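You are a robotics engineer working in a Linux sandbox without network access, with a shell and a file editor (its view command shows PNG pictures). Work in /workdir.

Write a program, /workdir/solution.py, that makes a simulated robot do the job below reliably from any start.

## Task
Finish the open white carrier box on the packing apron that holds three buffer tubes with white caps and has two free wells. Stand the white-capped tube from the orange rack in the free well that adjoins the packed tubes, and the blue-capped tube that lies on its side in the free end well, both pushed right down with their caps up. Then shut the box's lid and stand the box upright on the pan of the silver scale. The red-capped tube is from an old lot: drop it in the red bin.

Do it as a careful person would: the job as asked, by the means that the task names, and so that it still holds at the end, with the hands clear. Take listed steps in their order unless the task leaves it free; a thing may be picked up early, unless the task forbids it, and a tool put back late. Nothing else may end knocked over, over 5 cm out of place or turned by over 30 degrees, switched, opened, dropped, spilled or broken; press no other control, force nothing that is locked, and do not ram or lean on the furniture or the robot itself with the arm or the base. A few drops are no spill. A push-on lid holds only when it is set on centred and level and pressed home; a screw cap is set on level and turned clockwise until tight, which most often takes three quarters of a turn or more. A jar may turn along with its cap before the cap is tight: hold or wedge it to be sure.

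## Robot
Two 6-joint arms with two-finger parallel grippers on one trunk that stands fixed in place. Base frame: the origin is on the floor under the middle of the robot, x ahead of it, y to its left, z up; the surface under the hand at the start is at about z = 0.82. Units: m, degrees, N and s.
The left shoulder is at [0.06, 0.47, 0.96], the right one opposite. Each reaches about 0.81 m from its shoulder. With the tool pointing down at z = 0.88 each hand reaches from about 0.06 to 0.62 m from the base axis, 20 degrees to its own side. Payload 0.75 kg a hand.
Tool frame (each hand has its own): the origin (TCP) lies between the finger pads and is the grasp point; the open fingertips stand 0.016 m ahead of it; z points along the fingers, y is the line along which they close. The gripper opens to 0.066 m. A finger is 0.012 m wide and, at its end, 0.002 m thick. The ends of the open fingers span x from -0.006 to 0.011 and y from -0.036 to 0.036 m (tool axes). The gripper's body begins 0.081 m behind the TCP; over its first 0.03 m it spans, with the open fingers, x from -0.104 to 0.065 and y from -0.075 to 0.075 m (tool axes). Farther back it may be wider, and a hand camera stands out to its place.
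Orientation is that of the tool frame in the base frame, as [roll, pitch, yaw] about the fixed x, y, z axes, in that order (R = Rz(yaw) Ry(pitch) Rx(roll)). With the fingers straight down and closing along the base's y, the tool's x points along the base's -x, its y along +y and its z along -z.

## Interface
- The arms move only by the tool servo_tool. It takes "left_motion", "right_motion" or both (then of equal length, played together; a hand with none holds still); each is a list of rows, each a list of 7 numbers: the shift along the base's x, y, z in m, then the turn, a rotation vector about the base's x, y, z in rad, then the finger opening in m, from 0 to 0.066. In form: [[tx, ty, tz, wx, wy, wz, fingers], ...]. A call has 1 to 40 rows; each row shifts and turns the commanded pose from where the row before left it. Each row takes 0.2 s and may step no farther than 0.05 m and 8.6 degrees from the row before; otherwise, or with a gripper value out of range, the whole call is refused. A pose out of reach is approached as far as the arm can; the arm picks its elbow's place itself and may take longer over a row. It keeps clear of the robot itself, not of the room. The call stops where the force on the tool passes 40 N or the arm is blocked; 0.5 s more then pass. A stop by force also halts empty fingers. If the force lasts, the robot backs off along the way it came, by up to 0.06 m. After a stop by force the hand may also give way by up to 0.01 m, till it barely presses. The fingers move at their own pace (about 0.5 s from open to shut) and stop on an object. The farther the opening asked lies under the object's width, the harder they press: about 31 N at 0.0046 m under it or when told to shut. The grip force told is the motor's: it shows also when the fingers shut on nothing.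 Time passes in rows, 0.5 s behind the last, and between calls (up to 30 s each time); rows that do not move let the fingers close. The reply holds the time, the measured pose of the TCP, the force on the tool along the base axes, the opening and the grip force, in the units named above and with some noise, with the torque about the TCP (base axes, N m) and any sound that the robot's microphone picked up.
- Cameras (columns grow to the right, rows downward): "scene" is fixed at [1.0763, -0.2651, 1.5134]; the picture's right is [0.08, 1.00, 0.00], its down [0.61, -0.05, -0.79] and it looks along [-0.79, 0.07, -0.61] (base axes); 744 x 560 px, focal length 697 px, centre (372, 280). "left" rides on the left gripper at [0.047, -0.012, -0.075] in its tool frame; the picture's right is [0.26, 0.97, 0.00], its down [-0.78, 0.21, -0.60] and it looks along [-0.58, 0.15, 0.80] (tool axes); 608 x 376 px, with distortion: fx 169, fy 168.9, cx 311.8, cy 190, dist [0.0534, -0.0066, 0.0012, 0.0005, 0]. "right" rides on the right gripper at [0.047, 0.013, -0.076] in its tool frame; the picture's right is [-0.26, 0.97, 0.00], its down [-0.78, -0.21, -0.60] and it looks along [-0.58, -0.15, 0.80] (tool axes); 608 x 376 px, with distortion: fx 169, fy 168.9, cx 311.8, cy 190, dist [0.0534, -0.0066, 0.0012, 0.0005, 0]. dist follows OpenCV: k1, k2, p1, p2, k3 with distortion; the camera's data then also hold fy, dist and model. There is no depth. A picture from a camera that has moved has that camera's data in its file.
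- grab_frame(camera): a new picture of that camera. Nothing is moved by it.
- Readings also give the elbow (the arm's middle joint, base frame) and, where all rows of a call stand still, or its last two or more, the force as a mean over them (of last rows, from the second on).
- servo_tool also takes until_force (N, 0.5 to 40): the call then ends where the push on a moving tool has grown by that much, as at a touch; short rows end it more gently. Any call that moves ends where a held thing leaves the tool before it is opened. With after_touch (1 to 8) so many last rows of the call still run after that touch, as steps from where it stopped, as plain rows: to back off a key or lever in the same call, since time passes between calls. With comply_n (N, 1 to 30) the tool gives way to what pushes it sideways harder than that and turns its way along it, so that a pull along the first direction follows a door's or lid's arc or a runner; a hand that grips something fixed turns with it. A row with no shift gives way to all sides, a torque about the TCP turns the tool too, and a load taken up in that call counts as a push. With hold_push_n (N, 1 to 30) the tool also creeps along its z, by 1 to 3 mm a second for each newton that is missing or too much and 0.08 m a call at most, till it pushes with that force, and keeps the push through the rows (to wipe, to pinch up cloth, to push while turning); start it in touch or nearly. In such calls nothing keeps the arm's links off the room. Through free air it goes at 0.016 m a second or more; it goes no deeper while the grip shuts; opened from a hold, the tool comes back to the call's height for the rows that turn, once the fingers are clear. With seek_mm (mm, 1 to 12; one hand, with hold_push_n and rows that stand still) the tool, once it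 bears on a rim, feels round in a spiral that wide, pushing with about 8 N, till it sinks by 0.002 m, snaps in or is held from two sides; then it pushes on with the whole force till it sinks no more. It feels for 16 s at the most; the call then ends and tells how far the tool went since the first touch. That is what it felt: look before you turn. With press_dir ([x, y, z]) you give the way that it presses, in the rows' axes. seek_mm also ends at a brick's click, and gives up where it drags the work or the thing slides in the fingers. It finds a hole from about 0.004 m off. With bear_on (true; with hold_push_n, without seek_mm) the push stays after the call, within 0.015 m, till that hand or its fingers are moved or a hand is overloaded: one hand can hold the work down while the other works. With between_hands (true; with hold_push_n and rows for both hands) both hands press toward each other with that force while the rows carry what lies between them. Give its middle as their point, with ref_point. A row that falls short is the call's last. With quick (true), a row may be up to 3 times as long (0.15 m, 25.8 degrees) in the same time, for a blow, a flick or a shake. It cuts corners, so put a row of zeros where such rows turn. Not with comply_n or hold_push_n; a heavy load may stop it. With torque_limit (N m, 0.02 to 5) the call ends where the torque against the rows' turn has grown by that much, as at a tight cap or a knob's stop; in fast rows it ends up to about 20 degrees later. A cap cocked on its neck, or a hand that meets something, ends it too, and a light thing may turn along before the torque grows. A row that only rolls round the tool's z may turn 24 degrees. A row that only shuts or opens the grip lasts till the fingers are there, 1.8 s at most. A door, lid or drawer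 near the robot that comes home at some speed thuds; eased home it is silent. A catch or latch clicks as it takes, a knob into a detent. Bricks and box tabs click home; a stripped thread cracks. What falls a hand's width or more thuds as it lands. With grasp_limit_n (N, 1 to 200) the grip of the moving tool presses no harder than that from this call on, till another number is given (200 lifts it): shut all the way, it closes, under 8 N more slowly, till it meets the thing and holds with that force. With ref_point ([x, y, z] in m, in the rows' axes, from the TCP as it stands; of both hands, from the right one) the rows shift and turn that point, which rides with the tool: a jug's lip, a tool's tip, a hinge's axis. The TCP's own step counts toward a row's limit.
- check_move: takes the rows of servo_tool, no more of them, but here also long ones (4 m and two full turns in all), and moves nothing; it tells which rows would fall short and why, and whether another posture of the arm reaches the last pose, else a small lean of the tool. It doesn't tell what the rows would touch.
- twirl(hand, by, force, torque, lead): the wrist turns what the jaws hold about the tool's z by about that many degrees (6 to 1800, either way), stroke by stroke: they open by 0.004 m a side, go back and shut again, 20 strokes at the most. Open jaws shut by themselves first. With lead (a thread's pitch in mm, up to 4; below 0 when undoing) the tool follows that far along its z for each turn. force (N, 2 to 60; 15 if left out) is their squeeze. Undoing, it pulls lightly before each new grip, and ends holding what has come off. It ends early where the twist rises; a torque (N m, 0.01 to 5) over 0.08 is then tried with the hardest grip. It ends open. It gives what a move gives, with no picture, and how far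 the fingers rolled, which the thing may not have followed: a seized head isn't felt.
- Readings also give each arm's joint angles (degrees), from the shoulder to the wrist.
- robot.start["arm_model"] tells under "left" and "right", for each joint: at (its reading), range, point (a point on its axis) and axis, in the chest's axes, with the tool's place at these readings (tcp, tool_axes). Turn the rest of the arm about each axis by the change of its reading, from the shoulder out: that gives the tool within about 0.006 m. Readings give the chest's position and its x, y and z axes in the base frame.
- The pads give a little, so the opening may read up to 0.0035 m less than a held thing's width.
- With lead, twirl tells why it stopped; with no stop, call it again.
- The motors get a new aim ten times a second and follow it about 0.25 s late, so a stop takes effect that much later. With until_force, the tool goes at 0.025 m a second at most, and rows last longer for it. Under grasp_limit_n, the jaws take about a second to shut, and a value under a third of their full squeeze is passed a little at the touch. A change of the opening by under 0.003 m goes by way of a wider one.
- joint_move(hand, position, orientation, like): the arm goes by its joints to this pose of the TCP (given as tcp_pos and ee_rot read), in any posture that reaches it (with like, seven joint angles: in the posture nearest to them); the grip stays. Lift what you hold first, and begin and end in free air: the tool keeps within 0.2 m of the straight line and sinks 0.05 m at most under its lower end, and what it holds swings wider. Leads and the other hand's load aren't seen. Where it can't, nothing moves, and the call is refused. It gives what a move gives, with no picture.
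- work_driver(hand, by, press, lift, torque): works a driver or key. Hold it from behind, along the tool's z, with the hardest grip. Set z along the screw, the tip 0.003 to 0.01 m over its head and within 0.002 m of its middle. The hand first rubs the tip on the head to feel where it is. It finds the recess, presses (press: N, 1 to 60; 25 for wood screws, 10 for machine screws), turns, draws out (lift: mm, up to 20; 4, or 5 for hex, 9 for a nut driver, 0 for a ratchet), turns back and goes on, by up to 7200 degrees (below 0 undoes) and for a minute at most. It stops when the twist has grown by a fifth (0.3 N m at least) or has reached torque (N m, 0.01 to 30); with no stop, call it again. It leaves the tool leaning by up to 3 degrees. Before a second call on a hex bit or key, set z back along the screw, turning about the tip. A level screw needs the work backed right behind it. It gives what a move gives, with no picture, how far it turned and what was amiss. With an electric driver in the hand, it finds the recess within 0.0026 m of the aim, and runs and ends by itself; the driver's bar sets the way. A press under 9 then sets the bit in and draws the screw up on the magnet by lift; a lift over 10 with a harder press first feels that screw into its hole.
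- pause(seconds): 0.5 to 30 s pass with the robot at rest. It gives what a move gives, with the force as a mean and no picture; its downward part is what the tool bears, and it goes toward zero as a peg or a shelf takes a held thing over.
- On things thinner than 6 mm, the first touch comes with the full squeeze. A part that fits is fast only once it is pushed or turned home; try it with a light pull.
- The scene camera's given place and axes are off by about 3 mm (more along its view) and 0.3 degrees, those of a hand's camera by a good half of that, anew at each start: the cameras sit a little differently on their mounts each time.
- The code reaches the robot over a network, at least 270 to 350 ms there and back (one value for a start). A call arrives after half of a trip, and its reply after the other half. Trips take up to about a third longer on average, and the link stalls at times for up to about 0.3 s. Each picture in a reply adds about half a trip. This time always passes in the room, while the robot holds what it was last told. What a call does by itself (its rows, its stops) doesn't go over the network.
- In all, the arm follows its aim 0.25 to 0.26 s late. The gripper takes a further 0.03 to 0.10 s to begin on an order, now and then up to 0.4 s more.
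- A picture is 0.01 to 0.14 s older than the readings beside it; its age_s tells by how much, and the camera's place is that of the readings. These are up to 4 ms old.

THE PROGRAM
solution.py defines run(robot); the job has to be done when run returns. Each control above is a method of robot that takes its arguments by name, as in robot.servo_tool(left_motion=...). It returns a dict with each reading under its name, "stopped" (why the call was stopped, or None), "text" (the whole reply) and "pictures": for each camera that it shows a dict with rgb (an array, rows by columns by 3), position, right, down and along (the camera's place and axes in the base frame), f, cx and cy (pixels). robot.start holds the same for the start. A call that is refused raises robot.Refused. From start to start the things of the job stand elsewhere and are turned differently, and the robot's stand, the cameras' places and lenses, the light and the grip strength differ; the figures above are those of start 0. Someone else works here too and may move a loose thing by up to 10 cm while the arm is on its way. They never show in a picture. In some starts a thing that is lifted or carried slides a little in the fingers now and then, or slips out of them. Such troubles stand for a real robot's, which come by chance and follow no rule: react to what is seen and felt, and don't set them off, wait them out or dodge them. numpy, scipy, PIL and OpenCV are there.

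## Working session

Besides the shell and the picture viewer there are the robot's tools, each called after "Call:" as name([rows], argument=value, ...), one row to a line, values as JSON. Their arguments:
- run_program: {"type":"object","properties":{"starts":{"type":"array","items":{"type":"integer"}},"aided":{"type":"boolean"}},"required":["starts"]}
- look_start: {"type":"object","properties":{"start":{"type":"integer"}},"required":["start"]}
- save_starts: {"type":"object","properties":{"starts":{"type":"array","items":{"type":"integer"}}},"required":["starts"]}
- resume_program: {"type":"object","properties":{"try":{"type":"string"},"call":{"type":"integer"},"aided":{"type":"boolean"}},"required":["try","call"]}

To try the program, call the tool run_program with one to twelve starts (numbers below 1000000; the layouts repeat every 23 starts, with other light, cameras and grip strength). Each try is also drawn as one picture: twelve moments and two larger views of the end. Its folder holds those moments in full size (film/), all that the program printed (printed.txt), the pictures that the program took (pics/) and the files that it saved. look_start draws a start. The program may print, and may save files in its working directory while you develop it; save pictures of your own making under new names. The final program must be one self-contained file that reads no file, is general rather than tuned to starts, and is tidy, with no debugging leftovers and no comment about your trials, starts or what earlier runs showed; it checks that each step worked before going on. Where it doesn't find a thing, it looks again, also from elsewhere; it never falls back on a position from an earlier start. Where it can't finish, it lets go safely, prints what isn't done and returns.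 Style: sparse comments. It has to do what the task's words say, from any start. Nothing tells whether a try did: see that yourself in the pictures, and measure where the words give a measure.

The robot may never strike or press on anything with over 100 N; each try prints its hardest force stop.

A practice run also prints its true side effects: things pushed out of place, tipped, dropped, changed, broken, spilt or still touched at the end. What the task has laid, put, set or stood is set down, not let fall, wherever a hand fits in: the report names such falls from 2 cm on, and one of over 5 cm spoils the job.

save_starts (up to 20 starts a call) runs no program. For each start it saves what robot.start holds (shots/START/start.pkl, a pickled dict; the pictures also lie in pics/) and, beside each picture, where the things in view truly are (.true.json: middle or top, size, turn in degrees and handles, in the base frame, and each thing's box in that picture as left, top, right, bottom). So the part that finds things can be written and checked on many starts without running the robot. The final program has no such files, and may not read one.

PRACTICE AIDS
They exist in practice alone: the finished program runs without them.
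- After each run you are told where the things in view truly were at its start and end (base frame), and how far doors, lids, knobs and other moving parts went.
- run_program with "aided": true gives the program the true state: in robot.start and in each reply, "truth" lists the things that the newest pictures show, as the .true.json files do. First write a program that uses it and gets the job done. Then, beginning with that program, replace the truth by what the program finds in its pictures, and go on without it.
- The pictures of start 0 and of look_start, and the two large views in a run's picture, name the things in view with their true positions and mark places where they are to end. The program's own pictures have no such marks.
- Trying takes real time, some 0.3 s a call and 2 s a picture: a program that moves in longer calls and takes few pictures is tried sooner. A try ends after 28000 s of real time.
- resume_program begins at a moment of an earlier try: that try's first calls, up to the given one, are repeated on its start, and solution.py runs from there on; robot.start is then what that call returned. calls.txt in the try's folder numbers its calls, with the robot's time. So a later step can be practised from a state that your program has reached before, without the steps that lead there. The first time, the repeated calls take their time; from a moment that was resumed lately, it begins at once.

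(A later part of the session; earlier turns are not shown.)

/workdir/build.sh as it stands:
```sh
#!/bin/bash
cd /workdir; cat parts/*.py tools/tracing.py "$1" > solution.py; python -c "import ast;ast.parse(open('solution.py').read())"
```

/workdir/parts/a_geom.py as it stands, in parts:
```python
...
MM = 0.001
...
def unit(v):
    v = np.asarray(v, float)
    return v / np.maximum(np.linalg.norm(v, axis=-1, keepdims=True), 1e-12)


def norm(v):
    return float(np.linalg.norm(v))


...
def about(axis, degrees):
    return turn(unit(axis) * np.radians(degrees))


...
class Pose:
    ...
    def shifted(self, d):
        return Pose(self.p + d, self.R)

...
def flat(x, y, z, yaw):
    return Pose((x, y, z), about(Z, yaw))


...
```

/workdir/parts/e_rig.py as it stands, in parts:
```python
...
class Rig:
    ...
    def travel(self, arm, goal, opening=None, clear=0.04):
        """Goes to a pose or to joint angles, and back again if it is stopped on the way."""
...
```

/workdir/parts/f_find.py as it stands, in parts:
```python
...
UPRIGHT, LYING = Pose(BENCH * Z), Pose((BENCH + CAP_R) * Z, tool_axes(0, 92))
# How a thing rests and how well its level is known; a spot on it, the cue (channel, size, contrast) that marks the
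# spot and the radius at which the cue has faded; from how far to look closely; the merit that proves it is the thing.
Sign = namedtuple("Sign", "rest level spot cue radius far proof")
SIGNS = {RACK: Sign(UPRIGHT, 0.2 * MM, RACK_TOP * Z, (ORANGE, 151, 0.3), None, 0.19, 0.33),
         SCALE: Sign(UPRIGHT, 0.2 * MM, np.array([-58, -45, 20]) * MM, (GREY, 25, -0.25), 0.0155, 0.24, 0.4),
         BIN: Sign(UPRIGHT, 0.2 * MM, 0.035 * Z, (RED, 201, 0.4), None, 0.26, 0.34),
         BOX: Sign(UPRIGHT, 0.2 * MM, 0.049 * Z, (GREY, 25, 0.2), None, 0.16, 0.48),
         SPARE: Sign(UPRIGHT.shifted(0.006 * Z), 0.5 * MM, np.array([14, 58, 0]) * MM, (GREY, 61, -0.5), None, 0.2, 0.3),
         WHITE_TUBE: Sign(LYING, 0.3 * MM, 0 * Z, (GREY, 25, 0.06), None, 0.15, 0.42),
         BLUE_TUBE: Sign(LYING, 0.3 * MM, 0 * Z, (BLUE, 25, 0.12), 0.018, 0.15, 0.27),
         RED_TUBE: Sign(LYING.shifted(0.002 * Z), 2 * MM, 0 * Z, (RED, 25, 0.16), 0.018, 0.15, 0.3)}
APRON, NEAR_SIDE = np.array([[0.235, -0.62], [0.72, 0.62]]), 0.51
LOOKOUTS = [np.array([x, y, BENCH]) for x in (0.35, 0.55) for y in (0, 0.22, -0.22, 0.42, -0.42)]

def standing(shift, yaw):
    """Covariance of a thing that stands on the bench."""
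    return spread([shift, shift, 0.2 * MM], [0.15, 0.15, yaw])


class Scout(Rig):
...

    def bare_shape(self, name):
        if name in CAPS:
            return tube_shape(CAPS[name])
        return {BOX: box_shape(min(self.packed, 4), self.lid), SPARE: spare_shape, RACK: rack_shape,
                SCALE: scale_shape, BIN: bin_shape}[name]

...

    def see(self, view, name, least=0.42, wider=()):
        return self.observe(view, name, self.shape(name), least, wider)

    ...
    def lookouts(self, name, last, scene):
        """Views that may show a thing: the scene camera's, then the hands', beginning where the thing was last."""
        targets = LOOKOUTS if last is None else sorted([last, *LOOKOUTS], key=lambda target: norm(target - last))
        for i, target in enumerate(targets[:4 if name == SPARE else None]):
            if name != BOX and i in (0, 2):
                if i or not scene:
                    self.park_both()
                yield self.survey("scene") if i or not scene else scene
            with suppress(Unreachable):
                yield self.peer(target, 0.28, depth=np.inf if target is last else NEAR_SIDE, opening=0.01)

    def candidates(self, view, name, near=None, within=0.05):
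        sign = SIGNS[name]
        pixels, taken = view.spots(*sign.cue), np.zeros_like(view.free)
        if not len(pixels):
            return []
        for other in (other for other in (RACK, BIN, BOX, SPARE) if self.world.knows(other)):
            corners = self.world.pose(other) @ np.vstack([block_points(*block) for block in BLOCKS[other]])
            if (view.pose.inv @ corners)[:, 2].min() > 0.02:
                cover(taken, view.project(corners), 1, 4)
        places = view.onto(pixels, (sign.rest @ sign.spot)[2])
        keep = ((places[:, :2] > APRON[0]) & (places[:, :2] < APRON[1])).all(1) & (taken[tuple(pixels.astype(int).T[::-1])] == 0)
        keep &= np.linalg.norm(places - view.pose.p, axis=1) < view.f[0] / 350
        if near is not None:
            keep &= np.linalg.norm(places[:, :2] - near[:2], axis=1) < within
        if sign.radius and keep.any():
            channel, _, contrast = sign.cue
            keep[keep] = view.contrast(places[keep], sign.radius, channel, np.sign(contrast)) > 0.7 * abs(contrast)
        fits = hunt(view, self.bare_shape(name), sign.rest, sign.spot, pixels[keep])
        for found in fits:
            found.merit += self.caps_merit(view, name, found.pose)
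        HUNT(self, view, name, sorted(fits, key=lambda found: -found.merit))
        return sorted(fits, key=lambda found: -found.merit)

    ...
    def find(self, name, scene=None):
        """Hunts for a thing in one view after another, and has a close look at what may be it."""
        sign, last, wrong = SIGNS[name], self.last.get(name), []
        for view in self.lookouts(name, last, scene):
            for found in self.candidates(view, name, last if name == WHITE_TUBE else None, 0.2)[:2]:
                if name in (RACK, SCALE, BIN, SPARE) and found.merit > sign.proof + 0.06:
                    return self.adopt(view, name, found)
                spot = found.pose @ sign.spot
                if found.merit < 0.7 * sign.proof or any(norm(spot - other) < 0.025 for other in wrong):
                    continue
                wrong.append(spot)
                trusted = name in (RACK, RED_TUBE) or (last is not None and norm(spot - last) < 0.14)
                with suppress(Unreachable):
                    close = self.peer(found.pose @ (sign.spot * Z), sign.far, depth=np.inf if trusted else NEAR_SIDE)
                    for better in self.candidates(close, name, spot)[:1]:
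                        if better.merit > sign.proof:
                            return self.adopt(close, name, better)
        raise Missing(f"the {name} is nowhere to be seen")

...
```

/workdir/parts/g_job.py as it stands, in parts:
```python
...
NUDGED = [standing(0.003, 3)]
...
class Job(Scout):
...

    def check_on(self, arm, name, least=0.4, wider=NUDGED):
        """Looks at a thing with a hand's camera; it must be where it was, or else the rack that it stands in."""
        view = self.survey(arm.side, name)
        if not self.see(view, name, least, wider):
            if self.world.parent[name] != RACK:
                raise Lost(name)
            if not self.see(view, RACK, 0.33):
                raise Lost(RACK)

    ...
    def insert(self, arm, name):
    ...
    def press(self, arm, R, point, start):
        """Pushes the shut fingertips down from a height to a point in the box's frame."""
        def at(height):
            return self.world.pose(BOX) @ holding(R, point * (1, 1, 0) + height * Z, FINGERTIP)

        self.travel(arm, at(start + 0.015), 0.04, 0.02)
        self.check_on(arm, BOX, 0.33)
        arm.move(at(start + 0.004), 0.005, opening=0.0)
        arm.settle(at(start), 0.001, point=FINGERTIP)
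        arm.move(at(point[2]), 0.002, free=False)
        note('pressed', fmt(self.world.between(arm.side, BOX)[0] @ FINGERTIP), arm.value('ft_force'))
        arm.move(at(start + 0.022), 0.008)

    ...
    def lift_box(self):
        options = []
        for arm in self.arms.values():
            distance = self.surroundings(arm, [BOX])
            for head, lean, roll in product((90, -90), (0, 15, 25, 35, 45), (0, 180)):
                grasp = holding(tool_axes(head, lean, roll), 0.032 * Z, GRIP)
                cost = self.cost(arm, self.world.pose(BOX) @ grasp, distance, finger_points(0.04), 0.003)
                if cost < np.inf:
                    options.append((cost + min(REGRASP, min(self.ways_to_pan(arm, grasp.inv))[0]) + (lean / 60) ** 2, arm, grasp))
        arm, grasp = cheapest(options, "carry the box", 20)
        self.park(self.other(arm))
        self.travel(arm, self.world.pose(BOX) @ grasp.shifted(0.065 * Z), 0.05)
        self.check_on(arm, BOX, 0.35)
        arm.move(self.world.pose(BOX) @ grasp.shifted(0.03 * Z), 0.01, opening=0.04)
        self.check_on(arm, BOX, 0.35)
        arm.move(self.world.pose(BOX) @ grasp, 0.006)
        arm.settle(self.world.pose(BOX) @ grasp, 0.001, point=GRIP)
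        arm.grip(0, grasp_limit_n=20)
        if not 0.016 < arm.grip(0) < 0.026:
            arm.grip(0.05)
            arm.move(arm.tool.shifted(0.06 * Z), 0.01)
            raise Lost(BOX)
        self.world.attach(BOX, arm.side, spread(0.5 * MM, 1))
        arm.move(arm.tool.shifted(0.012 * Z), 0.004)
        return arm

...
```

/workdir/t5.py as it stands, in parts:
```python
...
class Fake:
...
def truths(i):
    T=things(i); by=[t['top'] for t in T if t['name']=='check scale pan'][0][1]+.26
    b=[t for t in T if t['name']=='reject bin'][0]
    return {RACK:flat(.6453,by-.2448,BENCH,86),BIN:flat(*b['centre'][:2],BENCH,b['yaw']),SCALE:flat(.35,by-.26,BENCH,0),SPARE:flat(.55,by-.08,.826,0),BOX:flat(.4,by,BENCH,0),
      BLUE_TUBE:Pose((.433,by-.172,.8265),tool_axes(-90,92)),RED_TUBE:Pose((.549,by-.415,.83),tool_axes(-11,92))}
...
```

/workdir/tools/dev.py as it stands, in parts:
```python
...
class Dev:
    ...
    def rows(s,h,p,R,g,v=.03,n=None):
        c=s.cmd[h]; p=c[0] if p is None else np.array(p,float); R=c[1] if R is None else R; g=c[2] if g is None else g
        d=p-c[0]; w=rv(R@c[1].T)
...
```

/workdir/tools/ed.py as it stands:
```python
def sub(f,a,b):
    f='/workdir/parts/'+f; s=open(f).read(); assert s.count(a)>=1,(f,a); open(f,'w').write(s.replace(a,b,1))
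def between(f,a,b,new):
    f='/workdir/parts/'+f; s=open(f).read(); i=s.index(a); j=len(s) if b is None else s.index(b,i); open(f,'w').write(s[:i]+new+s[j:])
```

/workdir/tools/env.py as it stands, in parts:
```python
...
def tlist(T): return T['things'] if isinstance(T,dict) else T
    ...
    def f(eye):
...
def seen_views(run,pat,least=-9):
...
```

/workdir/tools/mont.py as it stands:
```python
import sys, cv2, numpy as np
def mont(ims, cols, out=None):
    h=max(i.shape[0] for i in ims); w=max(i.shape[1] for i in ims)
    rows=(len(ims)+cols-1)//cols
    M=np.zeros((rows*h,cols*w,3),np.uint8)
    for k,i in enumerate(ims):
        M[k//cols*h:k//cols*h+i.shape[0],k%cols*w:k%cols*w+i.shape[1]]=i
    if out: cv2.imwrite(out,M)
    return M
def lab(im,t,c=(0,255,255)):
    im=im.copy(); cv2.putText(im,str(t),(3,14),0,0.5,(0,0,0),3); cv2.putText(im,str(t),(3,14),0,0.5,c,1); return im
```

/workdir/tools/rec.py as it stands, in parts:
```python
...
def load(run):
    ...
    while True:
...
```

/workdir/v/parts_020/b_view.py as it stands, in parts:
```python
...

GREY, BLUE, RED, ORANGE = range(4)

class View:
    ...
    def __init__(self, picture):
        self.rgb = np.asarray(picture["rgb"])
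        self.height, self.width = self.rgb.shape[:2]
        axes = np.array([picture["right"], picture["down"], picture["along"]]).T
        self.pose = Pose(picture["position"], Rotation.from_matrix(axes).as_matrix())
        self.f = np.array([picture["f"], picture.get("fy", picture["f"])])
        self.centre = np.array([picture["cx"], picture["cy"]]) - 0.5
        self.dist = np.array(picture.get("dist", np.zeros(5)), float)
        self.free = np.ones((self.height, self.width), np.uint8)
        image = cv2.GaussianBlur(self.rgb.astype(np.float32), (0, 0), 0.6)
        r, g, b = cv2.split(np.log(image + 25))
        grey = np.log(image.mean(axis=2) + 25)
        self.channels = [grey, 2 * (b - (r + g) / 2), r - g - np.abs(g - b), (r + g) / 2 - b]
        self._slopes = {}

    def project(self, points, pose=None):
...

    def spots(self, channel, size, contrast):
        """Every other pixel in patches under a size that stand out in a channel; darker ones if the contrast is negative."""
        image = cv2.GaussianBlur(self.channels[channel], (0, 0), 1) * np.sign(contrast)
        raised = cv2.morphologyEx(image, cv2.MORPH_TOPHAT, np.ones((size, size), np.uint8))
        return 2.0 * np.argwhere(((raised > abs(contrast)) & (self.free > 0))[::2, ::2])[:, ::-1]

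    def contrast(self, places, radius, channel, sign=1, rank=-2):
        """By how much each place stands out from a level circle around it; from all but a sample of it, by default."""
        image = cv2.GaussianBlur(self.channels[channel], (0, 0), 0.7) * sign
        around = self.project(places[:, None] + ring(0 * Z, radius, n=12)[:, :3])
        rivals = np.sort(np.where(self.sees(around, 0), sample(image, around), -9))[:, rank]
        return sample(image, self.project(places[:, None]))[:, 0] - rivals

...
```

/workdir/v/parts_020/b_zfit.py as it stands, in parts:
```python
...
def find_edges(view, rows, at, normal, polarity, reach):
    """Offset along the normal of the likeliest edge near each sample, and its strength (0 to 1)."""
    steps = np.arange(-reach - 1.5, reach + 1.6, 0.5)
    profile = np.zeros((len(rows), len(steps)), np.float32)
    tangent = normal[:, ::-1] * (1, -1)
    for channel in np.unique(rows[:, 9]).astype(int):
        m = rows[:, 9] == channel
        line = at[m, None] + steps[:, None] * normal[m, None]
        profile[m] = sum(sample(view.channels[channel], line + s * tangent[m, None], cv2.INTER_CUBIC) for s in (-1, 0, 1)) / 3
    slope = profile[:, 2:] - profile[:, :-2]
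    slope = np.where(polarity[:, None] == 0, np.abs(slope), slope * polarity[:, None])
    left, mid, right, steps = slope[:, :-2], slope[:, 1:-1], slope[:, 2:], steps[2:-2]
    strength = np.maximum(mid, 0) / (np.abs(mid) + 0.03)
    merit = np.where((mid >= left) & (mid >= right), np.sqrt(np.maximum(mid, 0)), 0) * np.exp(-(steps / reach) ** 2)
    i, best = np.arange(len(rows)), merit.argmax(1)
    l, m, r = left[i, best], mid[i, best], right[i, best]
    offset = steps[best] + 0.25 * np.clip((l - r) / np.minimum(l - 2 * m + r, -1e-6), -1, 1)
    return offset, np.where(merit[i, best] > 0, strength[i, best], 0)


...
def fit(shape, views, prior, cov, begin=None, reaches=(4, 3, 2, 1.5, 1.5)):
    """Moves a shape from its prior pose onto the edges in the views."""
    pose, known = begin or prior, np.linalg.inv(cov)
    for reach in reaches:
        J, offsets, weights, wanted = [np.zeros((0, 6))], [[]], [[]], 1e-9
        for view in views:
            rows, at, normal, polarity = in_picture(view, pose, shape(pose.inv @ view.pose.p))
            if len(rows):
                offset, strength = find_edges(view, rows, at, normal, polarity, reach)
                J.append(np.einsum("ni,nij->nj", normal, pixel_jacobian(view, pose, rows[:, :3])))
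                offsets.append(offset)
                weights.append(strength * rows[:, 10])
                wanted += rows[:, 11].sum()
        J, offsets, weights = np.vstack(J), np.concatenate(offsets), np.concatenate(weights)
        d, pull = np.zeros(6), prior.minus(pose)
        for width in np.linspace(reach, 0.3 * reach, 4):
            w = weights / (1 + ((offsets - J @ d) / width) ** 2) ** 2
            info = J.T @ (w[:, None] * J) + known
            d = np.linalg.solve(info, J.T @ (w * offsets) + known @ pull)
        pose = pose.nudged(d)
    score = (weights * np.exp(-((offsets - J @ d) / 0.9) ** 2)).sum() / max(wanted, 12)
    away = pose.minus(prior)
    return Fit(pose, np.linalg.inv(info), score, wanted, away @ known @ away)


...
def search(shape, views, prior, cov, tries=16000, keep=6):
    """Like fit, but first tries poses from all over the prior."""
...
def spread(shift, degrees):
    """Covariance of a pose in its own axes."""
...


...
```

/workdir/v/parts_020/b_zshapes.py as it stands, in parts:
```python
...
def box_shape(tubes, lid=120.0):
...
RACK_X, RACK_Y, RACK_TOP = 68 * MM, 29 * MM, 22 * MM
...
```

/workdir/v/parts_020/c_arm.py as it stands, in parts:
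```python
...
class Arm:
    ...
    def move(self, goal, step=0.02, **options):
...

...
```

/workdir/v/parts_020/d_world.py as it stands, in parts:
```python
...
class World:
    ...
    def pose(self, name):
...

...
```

```bash
cd /workdir && cp -r parts v/parts_022 && python - <<'E'
import sys; sys.path.insert(0,'tools')
from ed import *
sub('b_view.py','''        self._slopes = {}
''','''        self.glare = cv2.erode(image.min(axis=2), np.ones((3, 3), np.uint8)) > 248
        steepest = [np.percentile(np.hypot(*np.gradient(g)), 99) for g in (grey, cv2.GaussianBlur(grey, (0, 0), 2))]
        self.softness = np.clip(2 / np.sqrt(max((steepest[0] / steepest[1]) ** 2 - 1, 0.1)), 1, 1.7)
        self._slopes = {}
''')
sub('b_zfit.py','(np.abs(mid) + 0.03)','(np.abs(mid) + 0.03 / view.softness ** SOFT)')
sub('b_zfit.py','''                wanted += rows[:, 11].sum()
''','''                wanted += rows[:, 11] @ (1 - GLARE * view.glare[tuple(np.round(at).astype(int).T[::-1])])
''')
sub('b_view.py','GREY, BLUE,','SOFT, GLARE = 1, 0.7\nGREY, BLUE,')
E
cat > t6.py <<'E'
exec(open('tools/env.py').read())
cv2.setNumThreads(1)
rng=np.random.default_rng(0)
import collections
res=collections.defaultdict(list)
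runs=sys.argv[1:]
for run in runs:
    run='runs/'+run; notes=open(run+'/notes.txt').read().split('\n')
    step=[int(l.split()[-2]) for l in notes if l.startswith('STEP')]
    fold=[int(notes[i-1].split()[1]) for i,l in enumerate(notes) if l.startswith('folded') and notes[i-1].startswith('  see')] or [999]
    V=[x for x in seen_views(run,'box') if x[2]=='box']
    V=[x for x in V if x[0]<=fold[0]][::4]+[x for x in V if x[0]>fold[0]]
    for k,v,name,m,P in V:
        shut=k>fold[0]; sh=box_shape(3,0 if shut else 120); cov=standing(.003,3)+spread(.001,.5)
        row=[]
        wr=[]
        for j in range(3):
            d=about(Z,rng.uniform(0,360))@X*rng.uniform(.025,.07); wr.append(P@flat(*d,rng.uniform(-25,25)))
        for SOFT,GLARE in ((0,0),(1.5,.7),(2.5,.7)):
            row.append(fit(sh,[v],P,cov,P,(2.5,2,1.5,1.5)).merit)
            row.append(max(search(sh,[v],W,cov,1500,2).merit for W in wr))
        res[run[5:],v.camera[0],shut].append(row+[v.softness])
for k,r in res.items():
    r=np.array(r); print(*k,len(r),'soft %.2f'%r[:,6].mean(),*['| min %.2f med %.2f wrong %.2f'%(r[:,i].min(),np.median(r[:,i]),r[:,i+1].max()) for i in(0,2,4)])
E
(OMP_NUM_THREADS=1 python t6.py 022_start53 021_start31 > v/o1.txt & OMP_NUM_THREADS=1 python t6.py 020_start4 021_start36 > v/o2.txt; wait; cat v/o1.txt v/o2.txt)
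```

```text
022_start53 l False 3 soft 1.03 | min 0.67 med 0.74 wrong 0.18 | min 0.67 med 0.76 wrong 0.18 | min 0.67 med 0.76 wrong 0.18
022_start53 r False 7 soft 1.05 | min 0.61 med 0.70 wrong 0.25 | min 0.61 med 0.71 wrong 0.26 | min 0.61 med 0.71 wrong 0.27
022_start53 l True 3 soft 1.07 | min 0.38 med 0.47 wrong 0.13 | min 0.44 med 0.53 wrong 0.21 | min 0.44 med 0.56 wrong 0.21
021_start31 l False 3 soft 1.06 | min 0.63 med 0.66 wrong 0.12 | min 0.67 med 0.67 wrong 0.16 | min 0.67 med 0.67 wrong 0.18
021_start31 r False 4 soft 1.41 | min 0.52 med 0.62 wrong 0.23 | min 0.56 med 0.66 wrong 0.27 | min 0.58 med 0.68 wrong 0.29
021_start31 s False 1 soft 1.02 | min 0.66 med 0.66 wrong 0.16 | min 0.66 med 0.66 wrong 0.16 | min 0.66 med 0.66 wrong 0.16
021_start31 l True 2 soft 1.15 | min 0.56 med 0.61 wrong 0.26 | min 0.62 med 0.65 wrong 0.30 | min 0.65 med 0.67 wrong 0.33
021_start31 r True 4 soft 1.63 | min 0.49 med 0.53 wrong 0.35 | min 0.60 med 0.63 wrong 0.41 | min 0.65 med 0.68 wrong 0.46
021_start31 s True 1 soft 1.02 | min 0.49 med 0.49 wrong 0.26 | min 0.49 med 0.49 wrong 0.26 | min 0.49 med 0.49 wrong 0.26
020_start4 l False 4 soft 1.03 | min 0.41 med 0.74 wrong 0.25 | min 0.41 med 0.75 wrong 0.25 | min 0.41 med 0.75 wrong 0.25
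020_start4 r False 11 soft 1.32 | min 0.44 med 0.58 wrong 0.27 | min 0.47 med 0.62 wrong 0.25 | min 0.49 med 0.64 wrong 0.33
021_start36 l False 4 soft 1.21 | min 0.58 med 0.63 wrong 0.20 | min 0.61 med 0.66 wrong 0.24 | min 0.63 med 0.68 wrong 0.25
021_start36 r False 11 soft 1.19 | min 0.58 med 0.71 wrong 0.30 | min 0.59 med 0.74 wrong 0.31 | min 0.60 med 0.75 wrong 0.33
021_start36 l True 2 soft 1.31 | min 0.48 med 0.53 wrong 0.18 | min 0.55 med 0.58 wrong 0.19 | min 0.59 med 0.61 wrong 0.20
021_start36 r True 4 soft 1.27 | min 0.52 med 0.66 wrong 0.48 | min 0.56 med 0.69 wrong 0.48 | min 0.59 med 0.71 wrong 0.48
```

```bash
cd /workdir && cat tools/rec.py; cat > t7.py <<'E'
exec(open('tools/env.py').read())
for run in sorted(glob.glob('runs/0'+sys.argv[1]+'*')):
    try: L=load(run)
    except Exception as e: continue
    last={}
    for k,(n,kw,r) in enumerate(L):
        T=r.get('truth') if isinstance(r,dict) else None
        if not T: continue
        for t in tlist(T):
            p=np.array(t.get('centre',t.get('top',[0,0,0]))); 
            key=t['name']
            if sum(u['name']==key for u in tlist(T))>1 or 'tube' in key and 'white' in key: 
                c=[q for q in last if q[0]==key and norm(last[q][0]-p)<.006]
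                if c: last[c[0]]=(p,t.get('yaw'),k)
                else: last[key,len(last)]=(p,t.get('yaw'),k)
                continue
            q=(key,0)
            if q in last and norm(last[q][0]-p)>.015 and abs(last[q][0][2]-p[2])<.004 and p[2]<.87 and not(key.startswith('carrier') or key.startswith('box lid')):
                print(run[5:],key,'calls',last[q][2],k,'moved',((p-last[q][0])*1e3).round().astype(int),'yaw',last[q][1],t.get('yaw'))
            last[q]=(p,t.get('yaw'),k)
E
OMP_NUM_THREADS=1 python t7.py 2; OMP_NUM_THREADS=1 python t7.py 1
```

```text
import pickle, numpy as np
np.set_printoptions(suppress=True,linewidth=170,precision=4)
class Rec:
    def __init__(s,robot):
        s._r=robot; s.start=robot.start; s.Refused=robot.Refused; s.truth=robot.start.get('truth')
        s.f=open('log.pkl','wb'); s.put(('start',{},robot.start)); s.n=0
    def put(s,x): pickle.dump(x,s.f); s.f.flush()
    def __getattr__(s,n):
        def f(**kw):
            r=getattr(s._r,n)(**kw); s.put((n,kw,r)); s.n+=1
            if r.get('truth'): s.truth=r['truth']
            return r
        return f
def load(run):
    f=open(run+'/log.pkl','rb'); out=[]
    while True:
        try: out.append(pickle.load(f))
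        except EOFError: return out
_log=[]
def note(*a):
    if not _log: _log.append(open('notes.txt','w'))
    print(*a,file=_log[0],flush=True)
021_start28 loose small tube calls 50 51 moved [-48  58   0] yaw 0.0 -107.0
021_start31 loose small tube calls 49 50 moved [ 19 -75   0] yaw 0.0 -85.0
022_start28 red-capped old-lot tube calls 137 138 moved [20 25  0] yaw -101.0 -19.0
022_start40 red-capped old-lot tube calls 64 65 moved [-4 32  0] yaw -101.0 -173.0
012_start0 loose small tube calls 44 45 moved [ 13 -67   0] yaw 0.0 6.0
013_start3 fourth well of the carrier box in dial pocket 3 calls 12 13 moved [-20  -4  -1] yaw -80.0 -77.0
013_start3 last well of the carrier box in dial pocket 3 calls 12 13 moved [-19  -4  -1] yaw -80.0 -77.0
018_start2 reject bin calls 42 43 moved [ 36 -31   0] yaw 27.0 28.0
```

```bash
cd /workdir && grep -a "HUNT.*\(blue\|red\)" runs/021_start28/notes.txt runs/021_start31/notes.txt runs/022_start28/notes.txt runs/022_start40/notes.txt runs/022_start53/notes.txt | sed 's/ | .*//' | cut -c6-120
```

```text
021_start28/notes.txt:HUNT 50 s blue-capped tube 0.64 (0.435 -0.043 -81)
021_start28/notes.txt:HUNT 52 r blue-capped tube 0.03 (0.421 -0.072 155)
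021_start28/notes.txt:HUNT 54 r blue-capped tube 0.29 (0.403 0.030 -16)
021_start28/notes.txt:HUNT 56 r blue-capped tube 0.51 (0.403 0.029 -19)
021_start28/notes.txt:HUNT 58 s red-capped tube 0.76 (0.550 -0.286 -17)
021_start28/notes.txt:HUNT 60 r red-capped tube 0.90 (0.548 -0.287 -18)
021_start31/notes.txt:HUNT 49 s blue-capped tube 0.55 (0.435 -0.095 -85)
021_start31/notes.txt:HUNT 51 r blue-capped tube 
021_start31/notes.txt:HUNT 53 r blue-capped tube 
021_start31/notes.txt:HUNT 56 l blue-capped tube 
021_start31/notes.txt:HUNT 59 r blue-capped tube 0.11 (0.291 -0.230 -91)
021_start31/notes.txt:HUNT 62 l blue-capped tube 
021_start31/notes.txt:HUNT 65 r blue-capped tube 0.57 (0.458 -0.168 -58)
021_start31/notes.txt:HUNT 67 r blue-capped tube 0.30 (0.460 -0.167 -60)
021_start31/notes.txt:HUNT 149 s red-capped tube 0.57 (0.544 -0.342 -18)
021_start31/notes.txt:HUNT 151 r red-capped tube 0.88 (0.542 -0.342 -17)
022_start28/notes.txt:HUNT 48 s blue-capped tube 0.62 (0.436 -0.043 -81)
022_start28/notes.txt:HUNT 50 r blue-capped tube 0.62 (0.434 -0.044 -84)
022_start28/notes.txt:HUNT 133 s red-capped tube 0.77 (0.550 -0.286 -17)
022_start28/notes.txt:HUNT 135 r red-capped tube 0.92 (0.548 -0.288 -18)
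022_start28/notes.txt:HUNT 141 s red-capped tube 0.71 (0.547 -0.274 -104)
022_start28/notes.txt:HUNT 143 r red-capped tube 0.81 (0.545 -0.277 -105)
022_start40/notes.txt:HUNT 64 s red-capped tube 0.73 (0.557 -0.331 -17)
022_start40/notes.txt:HUNT 66 r red-capped tube 0.81 (0.529 -0.316 -94)
022_start53/notes.txt:HUNT 65 s blue-capped tube 0.68 (0.436 -0.038 -80)
022_start53/notes.txt:HUNT 67 r blue-capped tube 0.58 (0.435 -0.040 -83)
022_start53/notes.txt:HUNT 167 s red-capped tube 0.90 (0.550 -0.286 -17)
022_start53/notes.txt:HUNT 169 r red-capped tube 0.89 (0.549 -0.286 -17)
```

```bash
cd /workdir && python - <<'E'
import sys; sys.path.insert(0,'tools')
from ed import *
sub('b_view.py','SOFT, GLARE = 1, 0.7\n','')
sub('b_zfit.py','** SOFT)','** 2)')
sub('b_zfit.py','(1 - GLARE * view.glare','(1 - 0.7 * view.glare')
# signs
between('f_find.py','# How a thing rests','APRON,','''# How a thing rests and how well its level is known; a spot on it, the cue (channel, size, contrast) that marks the
# spot and the radius at which the cue has faded; from how far and how steeply to look; the merit that proves a find.
Sign = namedtuple("Sign", "rest level spot cue radius far steep proof")
SIGNS = {RACK: Sign(UPRIGHT, 0.2 * MM, RACK_TOP * Z, (ORANGE, 151, 0.3), None, 0.19, 88, 0.33),
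         SCALE: Sign(UPRIGHT, 0.2 * MM, np.array([-58, -45, 20]) * MM, (GREY, 25, -0.25), 0.0155, 0.24, 88, 0.4),
         BIN: Sign(UPRIGHT, 0.2 * MM, 0.035 * Z, (RED, 201, 0.4), None, 0.26, 88, 0.34),
         BOX: Sign(UPRIGHT, 0.2 * MM, 0.049 * Z, (GREY, 25, 0.2), None, 0.16, 88, 0.38),
         SPARE: Sign(UPRIGHT.shifted(0.006 * Z), 0.5 * MM, np.array([14, 58, 0]) * MM, (GREY, 61, -0.5), None, 0.2, 88, 0.3),
         WHITE_TUBE: Sign(LYING, 0.3 * MM, 0 * Z, None, None, 0.15, 88, 0.42),
         BLUE_TUBE: Sign(LYING, 0.3 * MM, 0 * Z, (BLUE, 25, 0.12), 0.018, 0.15, 88, 0.27),
         RED_TUBE: Sign(LYING.shifted(0.002 * Z), 2 * MM, 0 * Z, (RED, 25, 0.16), 0.018, 0.15, 88, 0.3)}
SHUT_BOX = Sign(UPRIGHT, 0.2 * MM, 0.025 * Z, None, None, 0.16, 40, 0.42)
''')
sub('f_find.py','''    def bare_shape(self, name):''','''    def sign(self, name):
        return SHUT_BOX if name == BOX and self.lid <= 45 else SIGNS[name]

    def bare_shape(self, name):''')
sub('f_find.py','''NEAR_SIDE, opening=0.01)''','''NEAR_SIDE, opening=0.01,
                                steep=self.sign(name).steep)''')
sub('f_find.py','''        sign = SIGNS[name]
        pixels, taken = view.spots(*sign.cue), np.zeros_like(view.free)
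''','''        sign = self.sign(name)
        pixels, taken = view.spots(sign.cue), np.zeros_like(view.free)
''')
between('b_view.py','    def spots(','    def contrast(','''    def spots(self, cue):
        """Every other pixel; with a cue, only those in patches under a size that are brighter (or darker) in a channel."""
        marked = self.free > 0
        if cue:
            channel, size, contrast = cue
            image = cv2.GaussianBlur(self.channels[channel], (0, 0), 1) * np.sign(contrast)
            marked &= cv2.morphologyEx(image, cv2.MORPH_TOPHAT, np.ones((size, size), np.uint8)) > abs(contrast)
        return 2.0 * np.argwhere(marked[::2, ::2])[:, ::-1]

''')
sub('f_find.py','sign, last, wrong = SIGNS[name],','sign, last, wrong = self.sign(name),')
sub('f_find.py','last if name == WHITE_TUBE else None, 0.2)','None if sign.cue else last, 0.2)')
sub('f_find.py','''sign.far, depth=np.inf if trusted else NEAR_SIDE)''','''sign.far, depth=np.inf if trusted else NEAR_SIDE,
                                      steep=sign.steep)''')
sub('e_rig.py','least=0.42, wider=()','least, wider=()')
sub('f_find.py','def see(self, view, name, least=0.42,','def see(self, view, name, least=0.39,')
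sub('g_job.py','name, least=0.4, wider=NUDGED','name, least=0.36, wider=NUDGED')
sub('g_job.py','''        self.travel(arm, self.world.pose(BOX) @ grasp.shifted(0.065 * Z), 0.05)
        self.check_on(arm, BOX, 0.35)
        arm.move(self.world.pose(BOX) @ grasp.shifted(0.03 * Z), 0.01, opening=0.04)
        self.check_on(arm, BOX, 0.35)
''','''        back = unit(0.4 * Z - grasp.R[:, 2])
        self.travel(arm, self.world.pose(BOX) @ grasp.shifted(0.075 * back), 0.05)
        self.check_on(arm, BOX, 0.3)
        arm.move(self.world.pose(BOX) @ grasp.shifted(0.04 * back), 0.01, opening=0.04)
        self.check_on(arm, BOX, 0.3)
''')
sub('g_job.py','self.check_on(arm, BOX, 0.33)','self.check_on(arm, BOX, 0.3)')
E
./build.sh exp0.py; grep -a "PLAN carry" runs/02*/notes.txt | cut -c1-120; cat > t6.py <<'E'
exec(open('t5.py').read().split("if __name__")[0])
ims=[]
for run,ks in (('022_start53',(134,138,140,153)),('021_start31',None),('021_start36',None)):
    i=int(run.split('start')[1]); job=Scout(Fake(i%23)); job.lid=0; TR=truths(i%23); notes=open('runs/'+run+'/notes.txt').read().split('\n')
    ks=ks or [int(notes[j-1].split()[1]) for j,l in enumerate(notes) if l.startswith('LID')]
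    done=set()
    for k,v,name,m,P in seen_views('runs/'+run,''):
        if k in ks and k not in done:
            done.add(k); t=time.time()
            F=job.candidates(v,BOX,TR[BOX].p+(.05,.05,0),.2)
            print(run,k,TR[BOX].p,'%.0fs'%(time.time()-t),*['%.2f (%.3f %.3f %.0f)'%(f.merit,*f.pose.p[:2],f.pose.yaw) for f in F[:5]])
E
OMP_NUM_THREADS=1 python t6.py
```

```text
runs/020_start1/notes.txt:PLAN carry the box 0.51 ['right', '']
runs/020_start2/notes.txt:PLAN carry the box 0.19 ['right', '']
runs/020_start4/notes.txt:PLAN carry the box 0.69 ['left', '']
runs/021_start20/notes.txt:PLAN carry the box 0.00 ['left', '']
runs/021_start25/notes.txt:PLAN carry the box 0.21 ['right', '']
runs/021_start31/notes.txt:PLAN carry the box 0.40 ['right', '']
runs/021_start33/notes.txt:PLAN carry the box 0.69 ['left', '']
runs/021_start36/notes.txt:PLAN carry the box 0.57 ['right', '']
runs/022_start0/notes.txt:PLAN carry the box 0.51 ['right', '']
runs/022_start28/notes.txt:PLAN carry the box 0.70 ['left', '']
runs/022_start53/notes.txt:PLAN carry the box 0.66 ['left', '']
022_start53 134 [0.4  0.13 0.82] 34s 0.59 (0.405 0.131 0) 0.41 (0.398 0.132 160) 0.38 (0.398 0.130 -161) 0.36 (0.477 0.083 179) 0.32 (0.595 0.058 176)
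022_start53 138 [0.4  0.13 0.82] 28s 0.46 (0.402 0.131 0) 0.45 (0.402 0.131 -180) 0.27 (0.401 0.126 0) 0.26 (0.401 0.126 -180) 0.26 (0.402 0.145 180)
022_start53 140 [0.4  0.13 0.82] 20s 0.37 (0.402 0.129 -0) 0.32 (0.402 0.130 162) 0.25 (0.385 0.138 -162) 0.24 (0.525 -0.007 43) 0.24 (0.382 0.139 20)
022_start53 153 [0.4  0.13 0.82] 14s 0.48 (0.408 0.133 -180) 0.32 (0.408 0.133 0) 0.29 (0.410 0.139 1) 0.29 (0.544 0.085 179) 0.26 (0.538 0.073 138)
021_start31 130 [0.4  0.08 0.82] 45s 0.60 (0.395 0.076 -0) 0.55 (0.396 0.076 180) 0.43 (0.388 0.077 159) 0.33 (0.592 -0.009 179) 0.33 (0.593 0.002 176)
021_start36 181 [0.4  0.08 0.82] 39s 0.50 (0.402 0.082 1) 0.40 (0.395 0.084 159) 0.35 (0.395 0.081 -161) 0.31 (0.395 0.084 -20) 0.29 (0.595 0.004 176)
```

```bash
cd /workdir && sed -i 's/None if sign.cue else last, 0.2)/None if sign.cue else last, 0.17)/' parts/f_find.py && ./build.sh exp0.py
```

```text
(no output)
```

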